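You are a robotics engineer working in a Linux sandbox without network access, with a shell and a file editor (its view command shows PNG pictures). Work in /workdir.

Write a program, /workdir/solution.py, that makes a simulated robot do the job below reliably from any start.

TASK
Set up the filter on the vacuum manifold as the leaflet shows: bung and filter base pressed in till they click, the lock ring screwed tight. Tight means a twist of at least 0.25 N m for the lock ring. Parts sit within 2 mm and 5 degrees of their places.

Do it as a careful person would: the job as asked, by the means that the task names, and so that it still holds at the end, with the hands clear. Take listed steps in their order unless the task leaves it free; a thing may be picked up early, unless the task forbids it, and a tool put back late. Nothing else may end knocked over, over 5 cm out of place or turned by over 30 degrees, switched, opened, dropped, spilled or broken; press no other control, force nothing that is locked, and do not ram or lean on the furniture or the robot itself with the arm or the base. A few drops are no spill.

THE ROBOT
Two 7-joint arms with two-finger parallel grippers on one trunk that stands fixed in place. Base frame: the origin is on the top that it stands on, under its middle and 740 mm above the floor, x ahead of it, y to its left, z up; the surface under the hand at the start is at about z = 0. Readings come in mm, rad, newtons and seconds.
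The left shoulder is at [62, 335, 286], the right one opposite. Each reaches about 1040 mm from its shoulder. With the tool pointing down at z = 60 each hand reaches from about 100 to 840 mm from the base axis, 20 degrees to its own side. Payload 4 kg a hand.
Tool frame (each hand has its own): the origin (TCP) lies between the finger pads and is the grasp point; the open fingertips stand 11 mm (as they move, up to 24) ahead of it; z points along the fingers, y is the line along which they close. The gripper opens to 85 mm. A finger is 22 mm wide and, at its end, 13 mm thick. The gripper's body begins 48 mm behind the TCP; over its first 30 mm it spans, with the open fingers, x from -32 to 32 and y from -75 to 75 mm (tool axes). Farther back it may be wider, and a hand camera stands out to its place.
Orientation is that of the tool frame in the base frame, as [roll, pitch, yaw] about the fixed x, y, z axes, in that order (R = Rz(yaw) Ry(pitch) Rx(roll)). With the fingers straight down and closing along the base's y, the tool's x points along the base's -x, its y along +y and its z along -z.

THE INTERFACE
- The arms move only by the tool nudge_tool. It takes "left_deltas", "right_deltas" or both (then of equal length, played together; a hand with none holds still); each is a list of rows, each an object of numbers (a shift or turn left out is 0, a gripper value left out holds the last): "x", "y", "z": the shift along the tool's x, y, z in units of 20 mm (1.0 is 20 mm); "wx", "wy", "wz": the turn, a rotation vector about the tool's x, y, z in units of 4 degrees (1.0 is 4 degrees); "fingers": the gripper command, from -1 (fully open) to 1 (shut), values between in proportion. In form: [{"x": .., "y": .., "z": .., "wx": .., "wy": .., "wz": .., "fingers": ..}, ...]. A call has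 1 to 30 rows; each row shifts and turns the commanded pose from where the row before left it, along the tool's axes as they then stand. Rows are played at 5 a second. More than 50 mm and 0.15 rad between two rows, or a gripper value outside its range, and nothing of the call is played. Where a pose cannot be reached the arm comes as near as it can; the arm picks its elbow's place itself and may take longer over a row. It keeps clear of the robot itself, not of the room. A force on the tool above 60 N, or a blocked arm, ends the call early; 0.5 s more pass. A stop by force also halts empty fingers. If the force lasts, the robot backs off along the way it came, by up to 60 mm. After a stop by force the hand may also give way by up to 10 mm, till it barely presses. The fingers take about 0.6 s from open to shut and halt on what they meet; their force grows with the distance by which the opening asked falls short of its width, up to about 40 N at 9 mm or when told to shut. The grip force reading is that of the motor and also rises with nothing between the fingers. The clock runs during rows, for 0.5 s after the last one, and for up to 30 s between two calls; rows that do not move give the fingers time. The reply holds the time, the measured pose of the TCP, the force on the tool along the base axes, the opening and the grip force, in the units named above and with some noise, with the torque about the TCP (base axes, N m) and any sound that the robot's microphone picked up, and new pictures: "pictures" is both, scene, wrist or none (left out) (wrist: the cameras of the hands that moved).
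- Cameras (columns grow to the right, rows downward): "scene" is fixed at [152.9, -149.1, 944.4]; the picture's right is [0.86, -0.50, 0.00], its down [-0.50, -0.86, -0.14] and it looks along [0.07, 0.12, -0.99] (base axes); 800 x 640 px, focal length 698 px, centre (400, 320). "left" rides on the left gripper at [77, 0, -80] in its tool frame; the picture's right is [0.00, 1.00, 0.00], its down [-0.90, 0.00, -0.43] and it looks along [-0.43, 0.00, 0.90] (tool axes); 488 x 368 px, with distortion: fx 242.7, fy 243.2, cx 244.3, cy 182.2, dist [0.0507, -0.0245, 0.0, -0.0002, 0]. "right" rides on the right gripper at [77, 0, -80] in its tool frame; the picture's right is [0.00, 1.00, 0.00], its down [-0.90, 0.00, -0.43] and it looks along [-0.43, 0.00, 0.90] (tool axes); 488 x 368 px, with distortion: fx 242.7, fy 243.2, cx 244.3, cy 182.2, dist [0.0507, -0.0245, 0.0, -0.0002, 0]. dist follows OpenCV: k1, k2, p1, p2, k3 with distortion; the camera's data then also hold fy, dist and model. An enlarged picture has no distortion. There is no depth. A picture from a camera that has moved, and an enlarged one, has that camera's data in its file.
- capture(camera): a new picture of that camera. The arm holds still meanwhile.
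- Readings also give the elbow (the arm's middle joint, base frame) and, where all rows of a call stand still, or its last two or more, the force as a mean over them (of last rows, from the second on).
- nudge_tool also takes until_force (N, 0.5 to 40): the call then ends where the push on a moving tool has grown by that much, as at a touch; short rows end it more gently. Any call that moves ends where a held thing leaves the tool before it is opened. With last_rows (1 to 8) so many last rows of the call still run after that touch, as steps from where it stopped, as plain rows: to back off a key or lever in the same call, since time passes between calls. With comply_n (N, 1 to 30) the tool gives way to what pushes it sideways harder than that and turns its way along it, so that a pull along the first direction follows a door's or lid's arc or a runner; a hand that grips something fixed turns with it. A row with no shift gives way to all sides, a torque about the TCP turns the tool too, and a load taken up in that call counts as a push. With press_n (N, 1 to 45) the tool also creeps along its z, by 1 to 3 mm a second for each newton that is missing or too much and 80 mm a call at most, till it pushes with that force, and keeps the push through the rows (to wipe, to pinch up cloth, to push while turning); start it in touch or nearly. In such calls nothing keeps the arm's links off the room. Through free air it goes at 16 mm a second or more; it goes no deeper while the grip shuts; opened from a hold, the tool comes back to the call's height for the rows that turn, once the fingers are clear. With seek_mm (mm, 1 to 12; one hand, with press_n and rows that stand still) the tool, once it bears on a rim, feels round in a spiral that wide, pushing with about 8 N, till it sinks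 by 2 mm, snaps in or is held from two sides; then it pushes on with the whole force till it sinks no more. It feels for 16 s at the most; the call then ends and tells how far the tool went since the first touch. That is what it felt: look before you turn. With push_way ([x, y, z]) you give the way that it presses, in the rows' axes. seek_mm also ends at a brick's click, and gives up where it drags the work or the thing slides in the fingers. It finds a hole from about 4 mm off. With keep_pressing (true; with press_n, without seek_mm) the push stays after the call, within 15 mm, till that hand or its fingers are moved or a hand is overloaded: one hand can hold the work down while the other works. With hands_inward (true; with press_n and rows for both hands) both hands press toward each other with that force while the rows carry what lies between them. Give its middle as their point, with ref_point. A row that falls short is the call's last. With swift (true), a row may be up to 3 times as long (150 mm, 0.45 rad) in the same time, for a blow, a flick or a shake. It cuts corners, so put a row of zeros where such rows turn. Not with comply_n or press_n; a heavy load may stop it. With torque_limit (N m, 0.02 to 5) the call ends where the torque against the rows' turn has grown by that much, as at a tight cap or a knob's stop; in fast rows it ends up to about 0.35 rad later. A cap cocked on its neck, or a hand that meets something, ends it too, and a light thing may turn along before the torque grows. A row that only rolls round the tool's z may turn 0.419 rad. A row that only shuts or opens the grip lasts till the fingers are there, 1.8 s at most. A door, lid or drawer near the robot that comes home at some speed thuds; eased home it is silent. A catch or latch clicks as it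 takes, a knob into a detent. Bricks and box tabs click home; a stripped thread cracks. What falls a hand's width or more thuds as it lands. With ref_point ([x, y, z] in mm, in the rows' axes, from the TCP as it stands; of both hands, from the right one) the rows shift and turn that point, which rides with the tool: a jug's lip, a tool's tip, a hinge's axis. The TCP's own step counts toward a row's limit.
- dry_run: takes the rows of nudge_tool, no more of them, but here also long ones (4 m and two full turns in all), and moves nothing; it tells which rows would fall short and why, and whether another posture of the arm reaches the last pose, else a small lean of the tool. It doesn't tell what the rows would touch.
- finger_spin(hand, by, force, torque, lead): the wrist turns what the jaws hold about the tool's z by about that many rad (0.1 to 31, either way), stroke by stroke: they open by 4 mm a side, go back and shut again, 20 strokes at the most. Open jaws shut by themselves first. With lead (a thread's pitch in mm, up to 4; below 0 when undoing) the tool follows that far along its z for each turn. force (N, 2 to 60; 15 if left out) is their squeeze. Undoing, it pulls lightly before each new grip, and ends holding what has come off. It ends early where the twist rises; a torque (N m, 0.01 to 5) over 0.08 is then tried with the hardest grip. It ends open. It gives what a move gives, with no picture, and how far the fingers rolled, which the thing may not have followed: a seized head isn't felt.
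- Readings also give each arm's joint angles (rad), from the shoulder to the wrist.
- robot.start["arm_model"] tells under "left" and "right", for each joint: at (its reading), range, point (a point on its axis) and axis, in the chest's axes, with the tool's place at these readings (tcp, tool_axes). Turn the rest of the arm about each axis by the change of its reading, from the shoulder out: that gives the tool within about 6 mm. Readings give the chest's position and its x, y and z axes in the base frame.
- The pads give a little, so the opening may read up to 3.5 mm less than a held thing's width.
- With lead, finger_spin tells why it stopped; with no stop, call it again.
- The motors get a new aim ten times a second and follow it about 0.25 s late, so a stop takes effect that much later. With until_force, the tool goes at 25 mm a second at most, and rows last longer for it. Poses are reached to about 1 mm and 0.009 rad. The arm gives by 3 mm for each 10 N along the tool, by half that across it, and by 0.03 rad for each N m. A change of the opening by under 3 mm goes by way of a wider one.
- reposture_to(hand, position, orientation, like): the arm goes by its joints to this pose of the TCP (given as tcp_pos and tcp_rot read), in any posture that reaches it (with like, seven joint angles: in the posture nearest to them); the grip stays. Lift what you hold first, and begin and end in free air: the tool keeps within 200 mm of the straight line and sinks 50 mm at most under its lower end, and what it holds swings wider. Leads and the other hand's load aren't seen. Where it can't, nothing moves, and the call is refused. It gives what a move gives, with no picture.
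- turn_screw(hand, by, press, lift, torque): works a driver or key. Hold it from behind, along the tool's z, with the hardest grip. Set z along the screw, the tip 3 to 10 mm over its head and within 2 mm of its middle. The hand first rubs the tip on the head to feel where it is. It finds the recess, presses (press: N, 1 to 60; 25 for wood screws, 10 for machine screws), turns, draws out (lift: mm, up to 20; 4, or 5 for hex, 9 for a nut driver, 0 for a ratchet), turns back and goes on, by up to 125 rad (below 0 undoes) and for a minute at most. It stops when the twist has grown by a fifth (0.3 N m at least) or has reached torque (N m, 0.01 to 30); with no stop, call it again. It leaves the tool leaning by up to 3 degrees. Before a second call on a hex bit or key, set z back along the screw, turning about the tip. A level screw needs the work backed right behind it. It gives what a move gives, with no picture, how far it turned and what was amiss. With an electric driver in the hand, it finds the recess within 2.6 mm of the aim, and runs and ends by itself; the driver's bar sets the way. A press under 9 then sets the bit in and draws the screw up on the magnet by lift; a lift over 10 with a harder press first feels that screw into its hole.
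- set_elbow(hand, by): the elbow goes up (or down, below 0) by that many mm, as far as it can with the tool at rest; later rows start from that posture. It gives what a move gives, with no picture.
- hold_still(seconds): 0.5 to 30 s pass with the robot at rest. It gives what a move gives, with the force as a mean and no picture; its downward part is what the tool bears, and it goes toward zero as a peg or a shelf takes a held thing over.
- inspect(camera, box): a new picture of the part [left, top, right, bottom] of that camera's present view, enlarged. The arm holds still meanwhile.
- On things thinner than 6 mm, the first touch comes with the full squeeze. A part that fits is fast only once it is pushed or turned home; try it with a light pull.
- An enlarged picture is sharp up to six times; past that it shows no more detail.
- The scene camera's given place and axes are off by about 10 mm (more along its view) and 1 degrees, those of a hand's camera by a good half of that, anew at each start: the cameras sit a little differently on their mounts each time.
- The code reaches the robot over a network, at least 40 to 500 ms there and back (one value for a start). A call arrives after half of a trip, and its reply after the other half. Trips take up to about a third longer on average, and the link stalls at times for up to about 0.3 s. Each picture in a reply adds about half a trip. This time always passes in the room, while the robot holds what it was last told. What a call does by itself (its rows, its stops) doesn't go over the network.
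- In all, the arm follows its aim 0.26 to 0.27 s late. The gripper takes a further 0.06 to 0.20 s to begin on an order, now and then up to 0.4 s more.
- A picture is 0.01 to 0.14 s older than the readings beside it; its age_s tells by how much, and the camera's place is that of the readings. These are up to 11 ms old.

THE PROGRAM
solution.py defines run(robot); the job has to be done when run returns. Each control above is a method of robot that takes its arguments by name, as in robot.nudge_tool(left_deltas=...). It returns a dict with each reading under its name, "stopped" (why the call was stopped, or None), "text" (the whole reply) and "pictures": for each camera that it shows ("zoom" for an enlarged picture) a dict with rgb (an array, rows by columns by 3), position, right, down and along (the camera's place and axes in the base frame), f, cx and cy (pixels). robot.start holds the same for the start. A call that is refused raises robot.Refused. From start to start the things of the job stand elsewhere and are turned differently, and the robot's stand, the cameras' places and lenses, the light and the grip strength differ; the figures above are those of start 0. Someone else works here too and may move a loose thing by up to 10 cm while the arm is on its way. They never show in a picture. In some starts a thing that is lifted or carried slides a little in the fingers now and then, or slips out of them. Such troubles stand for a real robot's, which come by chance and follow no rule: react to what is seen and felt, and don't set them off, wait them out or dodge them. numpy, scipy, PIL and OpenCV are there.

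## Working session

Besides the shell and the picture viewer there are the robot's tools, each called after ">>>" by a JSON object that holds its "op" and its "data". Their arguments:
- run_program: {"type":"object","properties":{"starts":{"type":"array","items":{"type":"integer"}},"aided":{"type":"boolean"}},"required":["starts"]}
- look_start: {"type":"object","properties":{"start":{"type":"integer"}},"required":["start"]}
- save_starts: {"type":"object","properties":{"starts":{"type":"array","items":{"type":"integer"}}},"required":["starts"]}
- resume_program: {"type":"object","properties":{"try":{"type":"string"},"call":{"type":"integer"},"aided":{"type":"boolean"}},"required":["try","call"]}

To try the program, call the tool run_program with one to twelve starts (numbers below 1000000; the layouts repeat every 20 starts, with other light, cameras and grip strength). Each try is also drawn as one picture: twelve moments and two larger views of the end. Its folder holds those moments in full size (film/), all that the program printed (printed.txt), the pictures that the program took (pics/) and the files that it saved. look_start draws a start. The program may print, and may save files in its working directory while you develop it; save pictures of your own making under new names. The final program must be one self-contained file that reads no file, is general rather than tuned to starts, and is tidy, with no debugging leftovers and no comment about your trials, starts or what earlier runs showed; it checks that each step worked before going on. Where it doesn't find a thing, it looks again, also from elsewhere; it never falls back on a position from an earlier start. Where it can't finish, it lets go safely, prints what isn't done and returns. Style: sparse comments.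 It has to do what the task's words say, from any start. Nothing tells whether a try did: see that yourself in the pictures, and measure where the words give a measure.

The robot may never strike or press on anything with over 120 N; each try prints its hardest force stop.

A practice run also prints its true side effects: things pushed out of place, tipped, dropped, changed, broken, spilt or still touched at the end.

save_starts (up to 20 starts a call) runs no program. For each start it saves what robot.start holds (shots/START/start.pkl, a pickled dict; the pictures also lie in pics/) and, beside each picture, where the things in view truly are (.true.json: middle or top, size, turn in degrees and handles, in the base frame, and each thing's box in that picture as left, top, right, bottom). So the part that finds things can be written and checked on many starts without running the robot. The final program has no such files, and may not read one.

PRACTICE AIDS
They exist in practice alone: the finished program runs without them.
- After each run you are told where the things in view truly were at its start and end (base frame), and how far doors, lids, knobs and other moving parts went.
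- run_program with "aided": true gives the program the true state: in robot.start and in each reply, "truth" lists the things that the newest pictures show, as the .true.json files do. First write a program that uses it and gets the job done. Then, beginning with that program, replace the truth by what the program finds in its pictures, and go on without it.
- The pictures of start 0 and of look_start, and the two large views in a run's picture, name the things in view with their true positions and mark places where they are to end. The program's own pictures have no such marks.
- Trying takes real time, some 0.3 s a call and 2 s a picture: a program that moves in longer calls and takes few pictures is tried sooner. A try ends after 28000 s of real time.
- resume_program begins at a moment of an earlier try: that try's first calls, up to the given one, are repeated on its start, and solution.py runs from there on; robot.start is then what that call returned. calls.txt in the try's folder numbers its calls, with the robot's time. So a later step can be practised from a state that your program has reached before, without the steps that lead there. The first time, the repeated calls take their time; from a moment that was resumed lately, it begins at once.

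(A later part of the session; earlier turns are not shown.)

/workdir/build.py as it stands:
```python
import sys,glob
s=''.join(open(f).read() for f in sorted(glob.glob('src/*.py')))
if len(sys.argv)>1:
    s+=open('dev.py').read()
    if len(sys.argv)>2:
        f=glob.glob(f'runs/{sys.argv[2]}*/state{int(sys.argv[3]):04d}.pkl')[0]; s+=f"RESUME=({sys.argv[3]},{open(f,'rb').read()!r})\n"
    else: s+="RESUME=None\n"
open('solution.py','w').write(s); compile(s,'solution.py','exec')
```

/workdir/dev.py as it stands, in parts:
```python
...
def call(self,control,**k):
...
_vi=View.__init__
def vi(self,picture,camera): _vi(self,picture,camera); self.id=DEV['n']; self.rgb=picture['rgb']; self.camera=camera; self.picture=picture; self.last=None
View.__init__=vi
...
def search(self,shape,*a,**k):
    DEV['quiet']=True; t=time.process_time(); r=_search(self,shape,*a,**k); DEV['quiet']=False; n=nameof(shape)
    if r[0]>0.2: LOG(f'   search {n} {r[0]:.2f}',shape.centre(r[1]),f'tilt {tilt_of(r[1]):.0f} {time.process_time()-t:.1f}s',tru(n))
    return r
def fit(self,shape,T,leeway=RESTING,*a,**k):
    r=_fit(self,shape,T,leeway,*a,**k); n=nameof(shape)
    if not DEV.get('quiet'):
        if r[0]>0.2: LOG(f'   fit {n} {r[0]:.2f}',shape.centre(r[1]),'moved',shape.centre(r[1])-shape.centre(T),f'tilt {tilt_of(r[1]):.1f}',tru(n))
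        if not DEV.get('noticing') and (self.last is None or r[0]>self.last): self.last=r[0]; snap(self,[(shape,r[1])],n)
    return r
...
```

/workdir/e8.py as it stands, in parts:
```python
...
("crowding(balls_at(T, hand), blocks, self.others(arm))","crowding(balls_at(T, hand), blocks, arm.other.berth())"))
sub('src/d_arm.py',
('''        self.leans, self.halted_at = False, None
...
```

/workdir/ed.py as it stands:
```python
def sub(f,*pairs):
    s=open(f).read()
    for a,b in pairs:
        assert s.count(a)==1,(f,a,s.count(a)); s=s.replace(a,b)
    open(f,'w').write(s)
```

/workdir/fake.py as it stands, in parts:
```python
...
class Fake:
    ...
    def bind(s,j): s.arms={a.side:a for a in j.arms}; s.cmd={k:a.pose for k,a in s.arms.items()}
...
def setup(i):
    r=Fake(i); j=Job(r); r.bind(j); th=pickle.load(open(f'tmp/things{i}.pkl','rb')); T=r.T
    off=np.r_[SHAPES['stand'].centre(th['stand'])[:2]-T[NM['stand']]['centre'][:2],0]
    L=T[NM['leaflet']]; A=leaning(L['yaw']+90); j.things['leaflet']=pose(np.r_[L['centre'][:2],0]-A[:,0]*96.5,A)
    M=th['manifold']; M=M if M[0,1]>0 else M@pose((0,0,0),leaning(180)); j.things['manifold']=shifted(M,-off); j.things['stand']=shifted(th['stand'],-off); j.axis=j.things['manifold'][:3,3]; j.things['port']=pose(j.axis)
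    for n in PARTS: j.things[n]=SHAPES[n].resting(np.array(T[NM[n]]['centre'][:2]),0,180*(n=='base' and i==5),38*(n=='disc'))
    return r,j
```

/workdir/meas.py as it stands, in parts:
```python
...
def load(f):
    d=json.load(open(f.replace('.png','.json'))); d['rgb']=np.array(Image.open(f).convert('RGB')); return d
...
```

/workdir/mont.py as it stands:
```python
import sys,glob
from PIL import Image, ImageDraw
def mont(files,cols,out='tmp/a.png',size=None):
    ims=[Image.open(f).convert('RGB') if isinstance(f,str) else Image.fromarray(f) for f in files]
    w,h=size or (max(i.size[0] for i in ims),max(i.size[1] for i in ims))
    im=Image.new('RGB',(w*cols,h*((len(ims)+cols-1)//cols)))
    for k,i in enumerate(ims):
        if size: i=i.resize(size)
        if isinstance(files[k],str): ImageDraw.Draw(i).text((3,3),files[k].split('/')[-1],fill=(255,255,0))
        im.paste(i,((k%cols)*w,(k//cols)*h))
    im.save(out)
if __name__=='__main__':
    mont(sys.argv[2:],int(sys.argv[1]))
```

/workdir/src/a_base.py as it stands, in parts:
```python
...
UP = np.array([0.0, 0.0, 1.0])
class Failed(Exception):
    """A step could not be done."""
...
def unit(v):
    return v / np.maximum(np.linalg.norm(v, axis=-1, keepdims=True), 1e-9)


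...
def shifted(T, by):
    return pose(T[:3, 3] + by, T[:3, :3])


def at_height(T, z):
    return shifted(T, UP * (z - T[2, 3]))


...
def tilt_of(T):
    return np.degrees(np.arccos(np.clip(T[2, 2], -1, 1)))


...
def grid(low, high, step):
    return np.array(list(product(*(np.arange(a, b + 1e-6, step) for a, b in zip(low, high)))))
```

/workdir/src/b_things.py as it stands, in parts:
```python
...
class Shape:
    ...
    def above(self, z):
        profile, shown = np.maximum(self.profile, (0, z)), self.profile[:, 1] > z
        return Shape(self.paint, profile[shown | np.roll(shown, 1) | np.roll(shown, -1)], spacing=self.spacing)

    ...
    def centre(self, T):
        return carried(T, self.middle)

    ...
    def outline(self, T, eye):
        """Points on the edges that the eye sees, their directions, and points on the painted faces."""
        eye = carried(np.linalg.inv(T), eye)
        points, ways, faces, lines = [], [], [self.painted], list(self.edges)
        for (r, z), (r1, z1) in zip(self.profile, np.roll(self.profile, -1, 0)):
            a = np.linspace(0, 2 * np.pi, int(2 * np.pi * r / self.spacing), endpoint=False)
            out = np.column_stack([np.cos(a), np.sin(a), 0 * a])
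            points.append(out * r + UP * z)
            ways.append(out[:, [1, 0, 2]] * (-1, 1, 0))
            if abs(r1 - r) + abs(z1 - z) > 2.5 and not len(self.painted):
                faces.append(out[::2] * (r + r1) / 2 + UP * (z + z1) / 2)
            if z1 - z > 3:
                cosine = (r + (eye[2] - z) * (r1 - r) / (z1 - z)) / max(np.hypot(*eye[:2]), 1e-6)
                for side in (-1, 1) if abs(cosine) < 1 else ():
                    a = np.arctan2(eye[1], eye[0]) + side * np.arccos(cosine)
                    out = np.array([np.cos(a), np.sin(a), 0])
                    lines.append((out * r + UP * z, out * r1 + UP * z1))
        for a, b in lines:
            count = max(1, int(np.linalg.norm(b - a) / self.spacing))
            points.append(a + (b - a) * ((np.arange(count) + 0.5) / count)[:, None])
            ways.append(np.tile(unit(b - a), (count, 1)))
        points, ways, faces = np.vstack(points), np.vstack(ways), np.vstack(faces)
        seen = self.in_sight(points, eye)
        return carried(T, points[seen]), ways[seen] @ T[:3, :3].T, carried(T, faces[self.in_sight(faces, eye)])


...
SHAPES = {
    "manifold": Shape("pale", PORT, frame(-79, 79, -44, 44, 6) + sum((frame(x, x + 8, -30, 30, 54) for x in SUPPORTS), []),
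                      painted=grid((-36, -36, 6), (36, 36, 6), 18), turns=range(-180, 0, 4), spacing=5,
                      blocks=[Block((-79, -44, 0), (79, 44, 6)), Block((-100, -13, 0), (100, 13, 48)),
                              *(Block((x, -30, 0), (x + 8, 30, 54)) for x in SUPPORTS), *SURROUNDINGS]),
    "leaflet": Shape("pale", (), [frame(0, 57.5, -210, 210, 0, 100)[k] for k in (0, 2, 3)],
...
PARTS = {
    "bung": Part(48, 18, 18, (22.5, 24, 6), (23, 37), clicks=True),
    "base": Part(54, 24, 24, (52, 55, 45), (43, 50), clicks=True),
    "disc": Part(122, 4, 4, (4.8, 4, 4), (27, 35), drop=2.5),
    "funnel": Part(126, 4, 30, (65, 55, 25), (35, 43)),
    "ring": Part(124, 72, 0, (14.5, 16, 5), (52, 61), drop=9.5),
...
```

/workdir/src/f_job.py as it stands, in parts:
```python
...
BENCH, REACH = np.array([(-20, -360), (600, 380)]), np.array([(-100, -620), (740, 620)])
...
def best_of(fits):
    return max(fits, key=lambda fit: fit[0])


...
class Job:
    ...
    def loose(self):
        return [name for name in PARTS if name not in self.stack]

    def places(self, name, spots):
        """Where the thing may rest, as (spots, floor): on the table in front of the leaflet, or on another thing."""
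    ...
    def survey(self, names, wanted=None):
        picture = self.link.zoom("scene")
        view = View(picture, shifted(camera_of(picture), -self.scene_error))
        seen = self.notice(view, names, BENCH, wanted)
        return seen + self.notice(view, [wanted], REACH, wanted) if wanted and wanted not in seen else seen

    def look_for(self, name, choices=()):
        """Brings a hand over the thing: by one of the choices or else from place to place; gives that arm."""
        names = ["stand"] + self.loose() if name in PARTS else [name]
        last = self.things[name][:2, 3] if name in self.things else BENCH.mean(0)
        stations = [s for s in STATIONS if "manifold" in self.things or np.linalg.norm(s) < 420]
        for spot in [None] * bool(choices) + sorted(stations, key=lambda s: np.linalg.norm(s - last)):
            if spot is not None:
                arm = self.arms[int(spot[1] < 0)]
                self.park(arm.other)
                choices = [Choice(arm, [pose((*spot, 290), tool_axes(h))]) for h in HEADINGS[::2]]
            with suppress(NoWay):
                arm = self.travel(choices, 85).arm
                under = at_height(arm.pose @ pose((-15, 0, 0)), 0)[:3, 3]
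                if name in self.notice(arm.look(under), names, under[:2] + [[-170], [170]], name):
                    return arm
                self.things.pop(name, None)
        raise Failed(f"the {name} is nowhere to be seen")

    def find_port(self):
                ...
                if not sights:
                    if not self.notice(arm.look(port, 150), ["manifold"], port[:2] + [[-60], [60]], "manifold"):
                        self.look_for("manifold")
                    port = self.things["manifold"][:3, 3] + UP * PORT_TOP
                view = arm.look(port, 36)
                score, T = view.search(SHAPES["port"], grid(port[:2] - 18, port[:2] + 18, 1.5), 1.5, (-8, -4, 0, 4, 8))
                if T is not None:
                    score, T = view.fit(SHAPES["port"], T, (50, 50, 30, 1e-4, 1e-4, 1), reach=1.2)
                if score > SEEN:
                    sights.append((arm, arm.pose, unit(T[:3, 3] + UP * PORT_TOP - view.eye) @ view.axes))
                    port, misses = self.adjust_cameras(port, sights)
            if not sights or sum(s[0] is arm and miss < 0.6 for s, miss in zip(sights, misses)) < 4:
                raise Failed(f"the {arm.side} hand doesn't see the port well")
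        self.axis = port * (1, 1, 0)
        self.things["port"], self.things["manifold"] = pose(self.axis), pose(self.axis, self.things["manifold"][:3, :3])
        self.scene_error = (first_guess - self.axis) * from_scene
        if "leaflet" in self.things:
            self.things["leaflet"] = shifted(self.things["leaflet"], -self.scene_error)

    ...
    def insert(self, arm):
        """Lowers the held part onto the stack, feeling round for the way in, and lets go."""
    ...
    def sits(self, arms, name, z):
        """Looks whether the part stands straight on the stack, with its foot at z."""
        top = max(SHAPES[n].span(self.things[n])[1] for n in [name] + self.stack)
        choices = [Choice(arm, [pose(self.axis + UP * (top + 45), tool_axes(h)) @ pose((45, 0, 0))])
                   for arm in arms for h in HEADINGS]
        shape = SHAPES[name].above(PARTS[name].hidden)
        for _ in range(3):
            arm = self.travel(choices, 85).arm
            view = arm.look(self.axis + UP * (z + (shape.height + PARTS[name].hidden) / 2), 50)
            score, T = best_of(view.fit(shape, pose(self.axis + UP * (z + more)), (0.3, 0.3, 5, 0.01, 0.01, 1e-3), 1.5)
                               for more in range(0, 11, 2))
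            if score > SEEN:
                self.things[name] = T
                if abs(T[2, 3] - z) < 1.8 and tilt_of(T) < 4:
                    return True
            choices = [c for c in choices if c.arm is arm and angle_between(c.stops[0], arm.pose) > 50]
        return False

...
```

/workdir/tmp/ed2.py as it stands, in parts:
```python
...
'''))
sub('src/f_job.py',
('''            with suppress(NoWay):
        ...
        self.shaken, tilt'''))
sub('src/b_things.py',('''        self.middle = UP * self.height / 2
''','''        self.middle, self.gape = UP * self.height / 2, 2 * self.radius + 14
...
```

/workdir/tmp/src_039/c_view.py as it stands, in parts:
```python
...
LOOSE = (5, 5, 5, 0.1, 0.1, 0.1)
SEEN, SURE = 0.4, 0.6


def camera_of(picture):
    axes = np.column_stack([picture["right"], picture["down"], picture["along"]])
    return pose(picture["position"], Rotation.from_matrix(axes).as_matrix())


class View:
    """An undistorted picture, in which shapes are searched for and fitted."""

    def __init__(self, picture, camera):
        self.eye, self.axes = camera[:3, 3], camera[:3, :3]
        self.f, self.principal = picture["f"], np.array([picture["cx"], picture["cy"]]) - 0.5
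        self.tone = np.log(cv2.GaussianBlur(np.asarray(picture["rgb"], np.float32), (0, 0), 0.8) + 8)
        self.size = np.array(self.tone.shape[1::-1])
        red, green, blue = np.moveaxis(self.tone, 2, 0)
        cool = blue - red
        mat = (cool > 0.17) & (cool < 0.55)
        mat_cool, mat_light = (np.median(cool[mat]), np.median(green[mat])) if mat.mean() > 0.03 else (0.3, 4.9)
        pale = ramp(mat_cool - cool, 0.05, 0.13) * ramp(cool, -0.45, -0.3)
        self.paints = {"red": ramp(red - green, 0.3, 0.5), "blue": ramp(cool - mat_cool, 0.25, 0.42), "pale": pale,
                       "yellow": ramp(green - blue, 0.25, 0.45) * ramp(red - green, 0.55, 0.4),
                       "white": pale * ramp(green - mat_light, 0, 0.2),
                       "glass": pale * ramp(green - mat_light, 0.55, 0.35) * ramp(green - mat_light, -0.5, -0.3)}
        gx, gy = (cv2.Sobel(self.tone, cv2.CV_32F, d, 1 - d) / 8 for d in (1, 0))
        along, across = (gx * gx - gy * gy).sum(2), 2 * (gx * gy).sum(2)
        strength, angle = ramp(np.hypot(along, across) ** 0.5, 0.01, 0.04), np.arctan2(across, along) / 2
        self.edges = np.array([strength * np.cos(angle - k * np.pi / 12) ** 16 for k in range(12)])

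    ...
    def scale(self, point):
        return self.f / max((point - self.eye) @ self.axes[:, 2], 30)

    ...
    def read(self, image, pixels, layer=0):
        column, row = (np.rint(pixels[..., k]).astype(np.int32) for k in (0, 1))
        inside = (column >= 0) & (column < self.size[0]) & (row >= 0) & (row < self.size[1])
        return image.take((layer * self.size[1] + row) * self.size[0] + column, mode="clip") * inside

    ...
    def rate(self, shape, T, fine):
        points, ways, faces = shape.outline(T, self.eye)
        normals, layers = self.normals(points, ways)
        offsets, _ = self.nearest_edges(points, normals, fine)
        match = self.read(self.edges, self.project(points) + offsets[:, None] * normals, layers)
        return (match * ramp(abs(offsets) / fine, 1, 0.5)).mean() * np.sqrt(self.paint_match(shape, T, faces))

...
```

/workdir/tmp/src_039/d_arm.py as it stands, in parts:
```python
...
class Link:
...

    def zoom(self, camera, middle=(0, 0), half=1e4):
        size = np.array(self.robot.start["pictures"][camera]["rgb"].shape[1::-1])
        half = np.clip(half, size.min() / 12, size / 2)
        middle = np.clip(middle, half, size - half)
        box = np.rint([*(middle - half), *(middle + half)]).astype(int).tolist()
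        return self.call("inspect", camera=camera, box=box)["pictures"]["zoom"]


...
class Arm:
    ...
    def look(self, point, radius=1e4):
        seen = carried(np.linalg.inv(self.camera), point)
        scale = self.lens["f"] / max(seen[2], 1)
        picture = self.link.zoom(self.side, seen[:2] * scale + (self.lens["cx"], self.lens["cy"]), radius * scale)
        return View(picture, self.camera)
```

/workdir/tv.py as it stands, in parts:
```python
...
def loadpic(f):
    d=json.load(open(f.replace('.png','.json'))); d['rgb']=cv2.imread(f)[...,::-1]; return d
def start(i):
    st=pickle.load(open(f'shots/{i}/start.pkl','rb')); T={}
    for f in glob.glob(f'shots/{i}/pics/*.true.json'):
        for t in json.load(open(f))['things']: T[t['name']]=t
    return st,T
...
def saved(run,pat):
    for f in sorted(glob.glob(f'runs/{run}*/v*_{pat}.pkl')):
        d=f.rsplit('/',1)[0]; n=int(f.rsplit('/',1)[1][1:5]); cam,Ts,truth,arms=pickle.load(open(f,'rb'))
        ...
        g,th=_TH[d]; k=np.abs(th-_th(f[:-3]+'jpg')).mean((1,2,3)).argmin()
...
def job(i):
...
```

View /workdir/tmp/a.png

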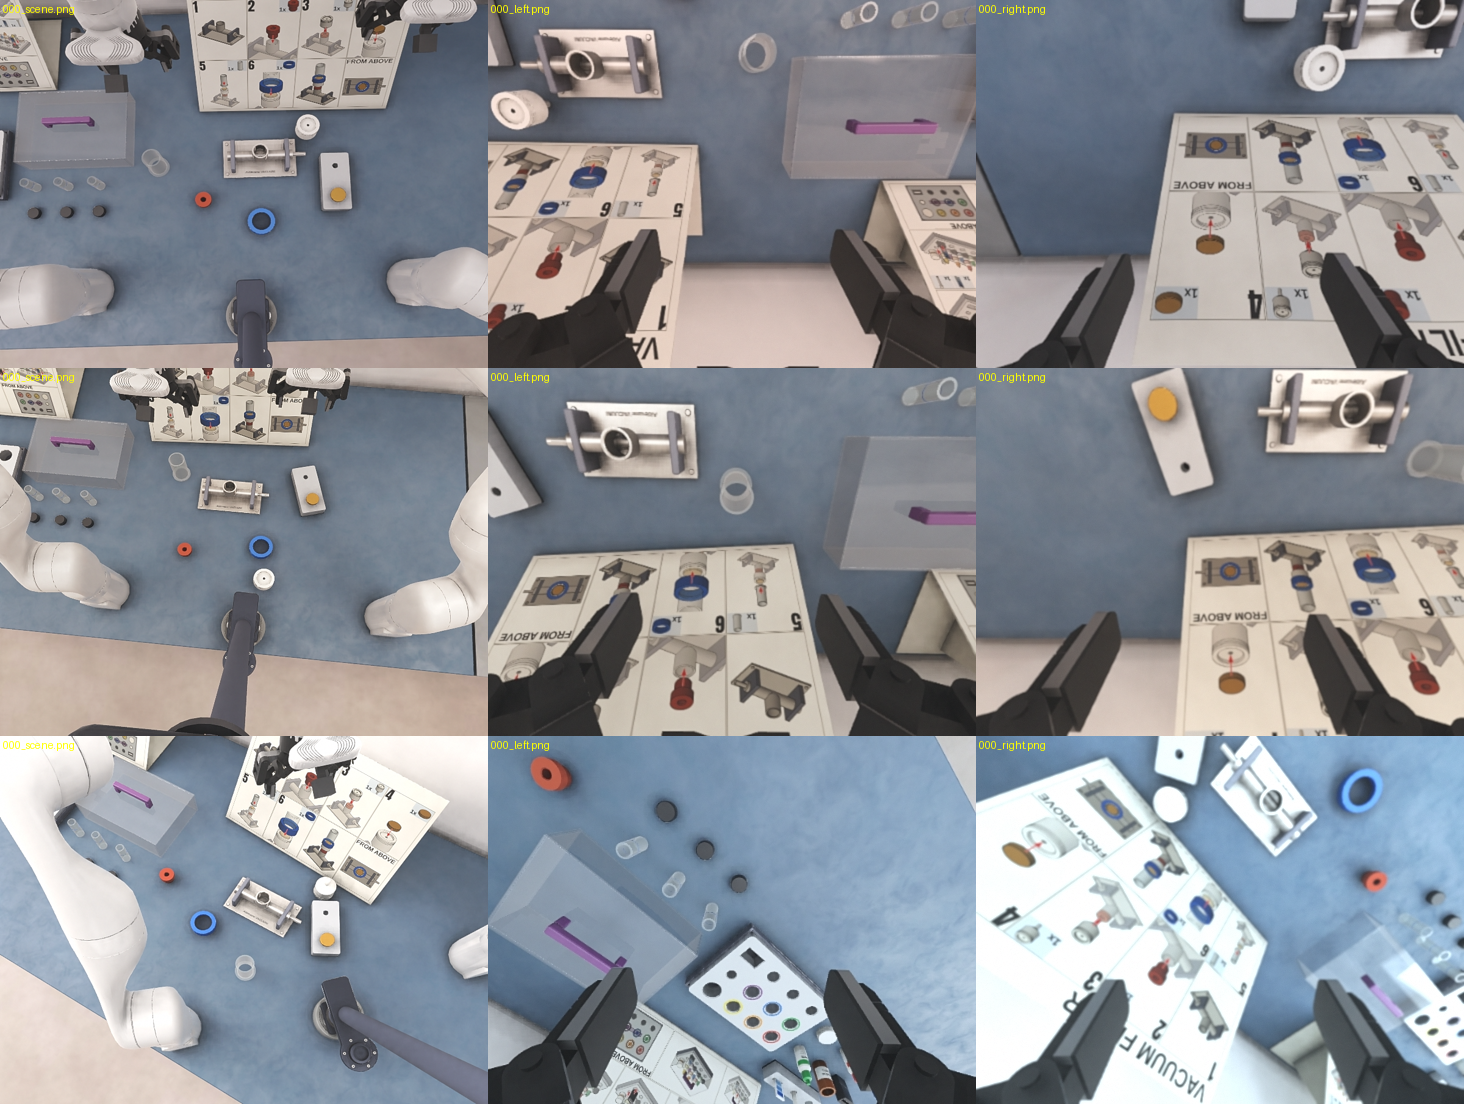

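```bash
cd /workdir; cp -r src tmp/src_044; cat > tmp/ed3.py <<'EOF'
import sys; sys.path.insert(0,'.')
from ed import sub
sub('src/b_things.py',
('''            if abs(r1 - r) + abs(z1 - z) > 2.5 and not len(self.painted):
                faces.append(out[::2] * (r + r1) / 2 + UP * (z + z1) / 2)
''','''            rings = 0 if len(self.painted) else int((np.hypot(r1 - r, z1 - z) + 5.5) / 8)
            faces += [out[::2] * (r + s * (r1 - r)) + UP * (z + s * (z1 - z)) for s in (np.arange(rings) + 0.5) / rings]
'''))
sub('src/c_view.py',
('''SEEN, SURE = 0.4, 0.6
''','''SEEN, SURE = 0.4, 0.6
MAT_COOL, MAT_LIGHT = 0.27, 4.9
'''),
('''class View:
''','''def tone_of(picture):
    return np.log(cv2.GaussianBlur(np.asarray(picture["rgb"], np.float32), (0, 0), 0.8) + 8)


def cast_of(picture):
    """A camera's colour cast, by how blue the mat looks in a wide picture."""
    red, _, blue = np.moveaxis(tone_of(picture), 2, 0)
    return np.float32([-0.5, 0, 0.5]) * float(np.percentile(blue - red, 85) - MAT_COOL)


class View:
'''),
('def __init__(self, picture, camera):','def __init__(self, picture, camera, cast):'),
('''        self.tone = np.log(cv2.GaussianBlur(np.asarray(picture["rgb"], np.float32), (0, 0), 0.8) + 8)
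''','''        self.tone = tone_of(picture) - cast
'''),
('''        mat = (cool > 0.17) & (cool < 0.55)
        mat_cool, mat_light = (np.median(cool[mat]), np.median(green[mat])) if mat.mean() > 0.03 else (0.3, 4.9)
''','''        mat = abs(cool - MAT_COOL) < 0.11
        mat_cool, mat_light = (np.median(cool[mat]), np.median(green[mat])) if mat.mean() > 0.03 else (MAT_COOL, MAT_LIGHT)
'''))
sub('src/d_arm.py',
('''    def zoom(self, camera, middle=(0, 0), half=1e4):
        size = np.array(self.robot.start["pictures"][camera]["rgb"].shape[1::-1])
''','''    def view(self, camera, T, middle=(0, 0), half=1e4):
        """A new view through the camera, which has the pose T, of the pixels round the middle."""
        first = self.robot.start["pictures"][camera]
        size = np.array(first["rgb"].shape[1::-1])
'''),
('''        return self.call("inspect", camera=camera, box=box)["pictures"]["zoom"]
''','''        return View(self.call("inspect", camera=camera, box=box)["pictures"]["zoom"], T, cast_of(first))
'''),
('''        picture = self.link.zoom(self.side, seen[:2] * scale + (self.lens["cx"], self.lens["cy"]), radius * scale)
        return View(picture, self.camera)
''','''        return self.link.view(self.side, self.camera, seen[:2] * scale + (self.lens["cx"], self.lens["cy"]), radius * scale)
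'''))
sub('src/f_job.py',
('''        picture = self.link.zoom("scene")
        view = View(picture, shifted(camera_of(picture), -self.scene_error))
''','''        view = self.link.view("scene", shifted(camera_of(self.link.robot.start["pictures"]["scene"]), -self.scene_error))
'''),
('''        raise Failed(f"the {name} is nowhere to be seen")''','''        self.mistaken.clear()
        raise Failed(f"the {name} is nowhere to be seen")'''))
sub('dev.py',("def vi(self,picture,camera): _vi(self,picture,camera);","def vi(self,picture,camera,cast): _vi(self,picture,camera,cast);"))
EOF
python3 tmp/ed3.py; cat >> tv.py <<'EOF'
def cast_for(run,cam,arms):
    c='scene' if cam[2,3]>800 else ('left','right')[int(np.argmin([np.linalg.norm(a[0][:3,3]-cam[:3,3]) for a in arms]))]
    if run.startswith('044'): run='039_start54'
    return c,cast_of(loadpic(f'runs/{run}/pics/000_{c}.png'))
OLD={}; exec(''.join(open(f).read() for f in sorted(glob.glob('tmp/src_044/*.py'))),OLD)
EOF
cat > t31.py <<'EOF'
from tv import *
from collections import defaultdict
res=defaultdict(list); casts=defaultdict(dict)
for run in sorted(glob.glob('runs/03[789]_*')+glob.glob('runs/044*')):
    run=run[5:]
    for name in [*PARTS,'port']:
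        for n,pic,cam,Ts,truth,arms in saved(run,name):
            c,cast=cast_for(run,cam,arms); casts[run[9:]][c[0]]=round(float(2*cast[2]+MAT_COOL),2)
            v=View(pic,cam,cast); o=OLD['View'](pic,cam); T=Ts[0]; fine=max(2,0.6*v.scale(SHAPES[name].centre(T)))
            res[name].append((o.rate(OLD['SHAPES'][name],T,fine),v.rate(SHAPES[name],T,fine),run,n,round(tilt_of(T))))
print(' '.join(f'{k}:{[v.get(c) for c in "slr"]}' for k,v in casts.items()))
for name,r in res.items():
    a=np.array([x[:2] for x in r]); print(name,len(r),'median',np.median(a,0),'worst change',(a[:,1]-a[:,0]).min())
    print('   ',' | '.join(f'{o:.2f}>{n:.2f} {run[:3]}/{run[9:]}:{c}' for o,n,run,c,t in sorted(r,key=lambda x:min(x[:2]))[:12]))
EOF
OMP_NUM_THREADS=1 python3 t31.py; ls t*.py; grep -l "search\|notice" t*.py
```

```text
21:[None, 0.36, 0.32] 24:[None, 0.24, 0.29] 25:[None, 0.36, 0.41] 26:[None, 0.29, 0.35] 27:[None, 0.26, 0.25] 39:[None, 0.24, 0.31] 42:[None, 0.3, 0.3] 43:[None, 0.25, 0.3] 45:[None, 0.31, 0.2] 48:[None, 0.31, 0.36] 49:[None, 0.15, 0.28] 50:[None, 0.15, 0.1] 51:[None, 0.31, 0.31] 52:[None, 0.22, 0.2] 53:[None, 0.2, 0.18] 54:[None, 0.27, 0.34] 55:[None, 0.28, 0.31] 65:[None, 0.31, 0.27]
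bung 38 median [0.74 0.72] worst change -0.04548042731022994
    0.00>0.00 038/45:36 | 0.00>0.00 039/51:38 | 0.65>0.62 037/27:46 | 0.65>0.63 037/39:48 | 0.65>0.63 037/24:48 | 0.65>0.63 037/26:58 | 0.65>0.64 038/49:48 | 0.66>0.64 038/45:52 | 0.67>0.64 038/48:48 | 0.68>0.65 039/53:46 | 0.68>0.67 039/51:54 | 0.71>0.68 037/21:46
base 68 median [0.63 0.63] worst change -0.0609257792873773
    0.01>0.01 039/54:69 | 0.02>0.02 039/54:189 | 0.05>0.04 039/54:92 | 0.24>0.30 044/54:121 | 0.36>0.50 044/54:156 | 0.37>0.51 044/54:148 | 0.39>0.37 037/25:82 | 0.37>0.51 044/54:140 | 0.39>0.51 044/54:107 | 0.44>0.43 039/65:79 | 0.44>0.44 038/45:219 | 0.45>0.48 039/65:110
disc 75 median [0.69 0.73] worst change -0.006989674584658823
    0.22>0.24 038/45:318 | 0.37>0.37 038/45:320 | 0.39>0.40 038/45:316 | 0.56>0.58 037/24:216 | 0.57>0.62 037/25:191 | 0.57>0.62 037/25:221 | 0.57>0.62 037/25:179 | 0.57>0.63 037/25:203 | 0.58>0.60 039/65:362 | 0.58>0.64 037/25:209 | 0.59>0.64 037/25:215 | 0.59>0.61 038/42:151
funnel 58 median [0.6  0.62] worst change -0.003915019144498655
    0.00>0.00 037/25:163 | 0.00>0.00 039/65:358 | 0.40>0.45 038/49:158 | 0.42>0.58 038/50:146 | 0.44>0.51 037/26:187 | 0.47>0.50 039/51:174 | 0.48>0.51 044/54:284 | 0.49>0.54 038/49:160 | 0.51>0.53 037/26:171 | 0.52>0.57 039/65:393 | 0.53>0.62 038/50:136 | 0.54>0.55 038/48:152
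ring 77 median [0.5  0.55] worst change -0.02230172027422561
    0.00>0.00 037/27:171 | 0.07>0.50 038/49:198 | 0.23>0.47 038/50:203 | 0.31>0.66 038/49:176 | 0.37>0.41 044/54:515 | 0.40>0.43 038/48:206 | 0.40>0.43 038/48:208 | 0.41>0.46 044/54:517 | 0.41>0.50 038/50:398 | 0.42>0.46 039/53:391 | 0.43>0.47 039/55:208 | 0.43>0.47 037/39:399
port 216 median [0.8 0.8] worst change -4.5379892887886797e-07
    0.56>0.56 038/42:26 | 0.57>0.57 038/43:22 | 0.57>0.57 038/42:22 | 0.57>0.57 037/21:22 | 0.58>0.58 037/26:20 | 0.58>0.58 039/51:22 | 0.59>0.59 038/43:20 | 0.64>0.64 037/25:24 | 0.65>0.65 039/52:17 | 0.66>0.66 038/49:22 | 0.66>0.66 037/24:19 | 0.66>0.66 038/50:22
t10.py
t11.py
t12.py
t13.py
t14.py
t15.py
t16.py
t17.py
t18.py
t19.py
t2.py
t20.py
t21.py
t22.py
t23.py
t24.py
t25.py
t26.py
t27.py
t28.py
t29.py
t3.py
t30.py
t31.py
t32.py
t33.py
t4.py
t5.py
t6.py
t7.py
t8.py
t9.py
t_kin.py
tv.py
t10.py
t11.py
t16.py
t18.py
t20.py
t33.py
t7.py
t_kin.py
```

```bash
cd /workdir; cat > tmp/ed4.py <<'EOF'
import sys; sys.path.insert(0,'.')
from ed import sub
sub('src/b_things.py',
('''            rings = 0 if len(self.painted) else int((np.hypot(r1 - r, z1 - z) + 5.5) / 8)
            faces += [out[::2] * (r + s * (r1 - r)) + UP * (z + s * (z1 - z)) for s in (np.arange(rings) + 0.5) / rings]
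''','''            # White shows as such only where the light falls on it.
            lit = (unit(out * (z1 - z) - UP * (r1 - r)) @ T[2, :3] > 0.2) | (self.paint != "white")
            rings = 0 if len(self.painted) else int((np.hypot(r1 - r, z1 - z) + 5.5) / 8)
            faces += [out[lit][::2] * (r + s * (r1 - r)) + UP * (z + s * (z1 - z)) for s in (np.arange(rings) + 0.5) / rings]
'''))
sub('src/f_job.py',
('''        shape = SHAPES[name].above(PARTS[name].hidden)
''','''        # The funnel hides the far side of the ring.
        shape, least = SHAPES[name].above(PARTS[name].hidden), SEEN * (0.75 if name == "ring" else 1)
'''),
('''            if score > SEEN:
                self.things[name] = T
''','''            if score > least:
                self.things[name] = T
'''))
EOF
python3 tmp/ed4.py; OMP_NUM_THREADS=1 python3 t31.py | grep -A1 ^base
cat > t34.py <<'EOF'
from tv import *
# true and ghost scores in the wide views, old and new
import sys
runs=sorted(glob.glob('runs/03[789]_*'))[int(sys.argv[1])::2]
for run in runs:
    run=run[5:]; st=pickle.load(open(sorted(glob.glob(f'runs/{run}/state*.pkl'))[1],'rb')); views=list(saved(run,'notice'))
    j=job(int(run[9:])); j.things.update(st[0]); j.axis=st[3]; first=int(sorted(glob.glob(f'runs/{run}/state*.pkl'))[1][-8:-4])
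    views=[v for v in views if v[0]>first]; scene=views[0]; assert scene[2][2,3]>800
    if len(scene[3])<6: print(run,'not all seen'); continue
    truth=dict(zip(['stand',*PARTS],scene[3])); j.things.update(truth); out=run[9:]
    for n,pic,cam,Ts,_,arms in views[:2]:
        c,cast=cast_for(run,cam,arms); area=BENCH if c=='scene' else at_height(cam,0)[:2,3]+cam[:2,2]*cam[2,3]*0.5+[[-170],[170]]
        out+=f' || {c[0]}'
        for name in ('base','funnel'):
            out+=f' {name[0]}'
            for V,S in ((OLD['View'](pic,cam),OLD['SHAPES']),(View(pic,cam,cast),SHAPES)):
                sh=S[name]; step=1.2*sh.spacing; spots=grid(*area,step); spots=spots[np.linalg.norm(spots-sh.centre(truth[name])[:2],axis=1)>55]
                g=best_of(V.search(sh,s,step,[f],sh.tilts) for s,f in j.places(name,spots))
                out+=f' {V.fit(sh,truth[name],reach=6)[0]:.2f}/{g[0]:.2f}'
            out+=f' t{tilt_of(g[1]):.0f}' if g[1] is not None else ''
    print(out,flush=True)
EOF
export OMP_NUM_THREADS=1; (nohup python3 t34.py 0 > tmp/g0.txt 2>&1 &) ; (nohup python3 t34.py 1 > tmp/g1.txt 2>&1 &); sleep 400; cat tmp/g0.txt tmp/g1.txt
```

```text
base 68 median [0.63 0.69] worst change -0.4509583278872655
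    0.45>0.00 038/45:151 | 0.44>0.00 038/45:219 | 0.01>0.01 039/54:69 | 0.02>0.02 039/54:189 | 0.05>0.02 039/54:92 | 0.24>0.31 044/54:121 | 0.39>0.35 037/25:82 | 0.36>0.66 044/54:156 | 0.37>0.68 044/54:148 | 0.37>0.69 044/54:140 | 0.39>0.67 044/54:107 | 0.44>0.43 039/65:79
Still running in the background as job /tmp/bash_jobs.1000/0a6c772573a3 (pid 5765).
```

```bash
cd /workdir; cat tmp/g0.txt tmp/g1.txt; ps aux | grep t34 | head; python3 -c "
from mont import mont
mont(['runs/038_start45/v0151_base.jpg','runs/038_start45/v0219_base.jpg','runs/037_start25/v0082_base.jpg','runs/039_start65/v0079_base.jpg'],2,size=(488,368))"
```

```text
21 || s b 0.80/0.41 0.81/0.42 t90 f 0.67/0.38 0.68/0.40 t93 || l b 0.76/0.32 0.77/0.30 t90 f 0.20/0.30 0.17/0.31 t180
25 || s b 0.57/0.39 0.68/0.47 t90 f 0.65/0.32 0.66/0.34 t93 || l b 0.64/0.20 0.75/0.24 t90 f 0.62/0.36 0.64/0.39 t93
27 || s b 0.80/0.38 0.80/0.41 t180 f 0.65/0.34 0.66/0.41 t93 || r b 0.83/0.33 0.84/0.36 t90 f 0.00/0.25 0.00/0.25 t93
42 || s b 0.83/0.31 0.83/0.41 t90 f 0.63/0.33 0.64/0.35 t93 || l b 0.84/0.28 0.85/0.26 t90 f 0.64/0.25 0.65/0.30 t93
45 || s b 0.63/0.40 0.75/0.39 t180 f 0.70/0.32 0.70/0.31 t93 || l b 0.53/0.25 0.70/0.29 t90 f 0.62/0.42 0.64/0.42 t93
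49 || s b 0.81/0.37 0.81/0.39 t90 f 0.68/0.40 0.68/0.39 t93 || r b 0.07/0.33 0.00/0.35 t180 f 0.59/0.25 0.59/0.23 t93
51 || s b 0.78/0.33 0.78/0.38 t90 f 0.69/0.46 0.69/0.46 t0 || r b 0.00/0.37 0.00/0.42 t90 f 0.00/0.28 0.00/0.31 t93
24 || s b 0.78/0.49 0.78/0.45 t0 f 0.58/0.45 0.57/0.47 t93 || r b 0.81/0.31 0.81/0.26 t90 f 0.63/0.30 0.65/0.23 t93
037_start26 not all seen
39 || s b 0.77/0.40 0.77/0.45 t90 f 0.62/0.34 0.63/0.36 t93 || r b 0.23/0.37 0.23/0.37 t90 f 0.62/0.31 0.62/0.29 t93
43 || s b 0.83/0.37 0.83/0.51 t90 f 0.64/0.39 0.65/0.41 t93 || r b 0.03/0.38 0.00/0.42 t180 f 0.65/0.30 0.65/0.20 t93
48 || s b 0.67/0.36 0.67/0.47 t90 f 0.62/0.35 0.62/0.40 t93 || r b 0.15/0.25 0.16/0.35 t90 f 0.00/0.27 0.00/0.19 t180
50 || s b 0.60/0.28 0.60/0.28 t90 f 0.63/0.38 0.64/0.39 t93 || l b 0.71/0.21 0.72/0.23 t90 f 0.01/0.23 0.00/0.28 t93
52 || s b 0.82/0.29 0.83/0.37 t90 f 0.67/0.35 0.67/0.38 t93 || l b 0.00/0.46 0.00/0.46 t90 f 0.00/0.39 0.00/0.38 t93
54 || s b 0.76/0.44 0.76/0.43 t90 f 0.66/0.37 0.66/0.40 t93 || l b 0.65/0.42 0.65/0.43 t180 f 0.66/0.35 0.66/0.33 t180
agent     5799  0.0  0.0   4320  2608 ?        S    23:23   0:00 grep t34
```

View /workdir/tmp/a.png

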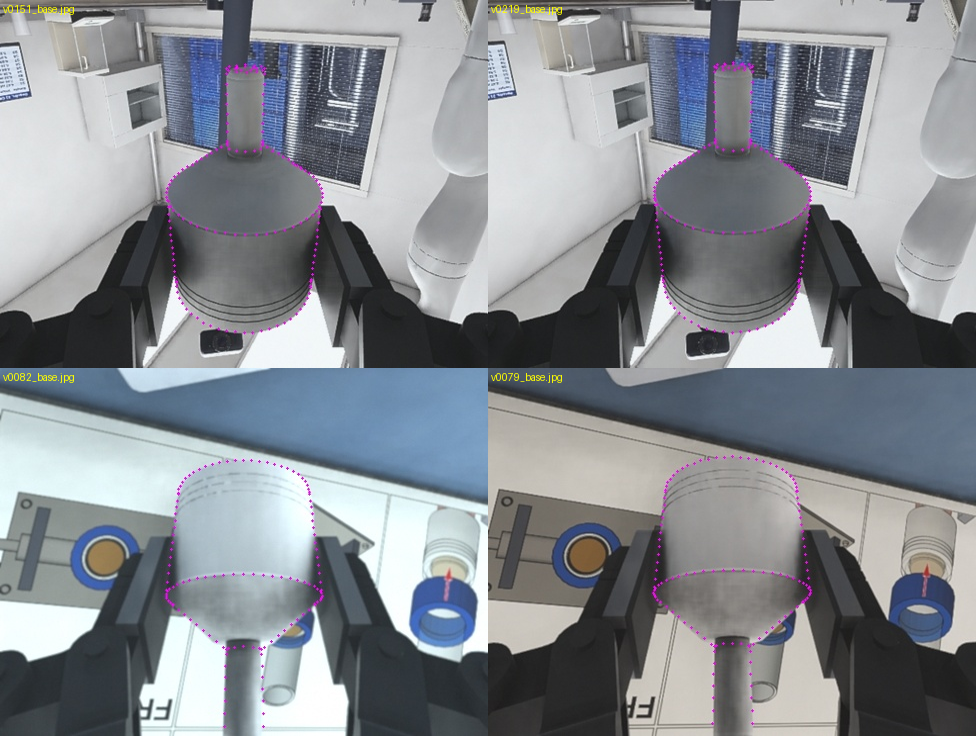

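```bash
cd /workdir; pkill -f t34.py; python3 build.py dev; cp -r src tmp/src_045; cat > t35.py <<'EOF'
from fake import *
r,j=setup(14)
class P(Fake):
    def inspect(s,camera,box): return dict(s.r,text='',stopped=None,pictures={'zoom':s.start['pictures'][camera]})
r=P(14); j=Job(r); r.bind(j); print(j.survey(['leaflet','manifold'])); j.axis=j.things['manifold'][:3,3]; print(j.survey(['stand']+j.loose(),'bung')); j.arms[0].look(j.axis)
EOF
OMP_NUM_THREADS=1 python3 t35.py
```

```text
['leaflet', 'manifold']
['stand', 'bung', 'base', 'disc', 'funnel', 'ring']
```

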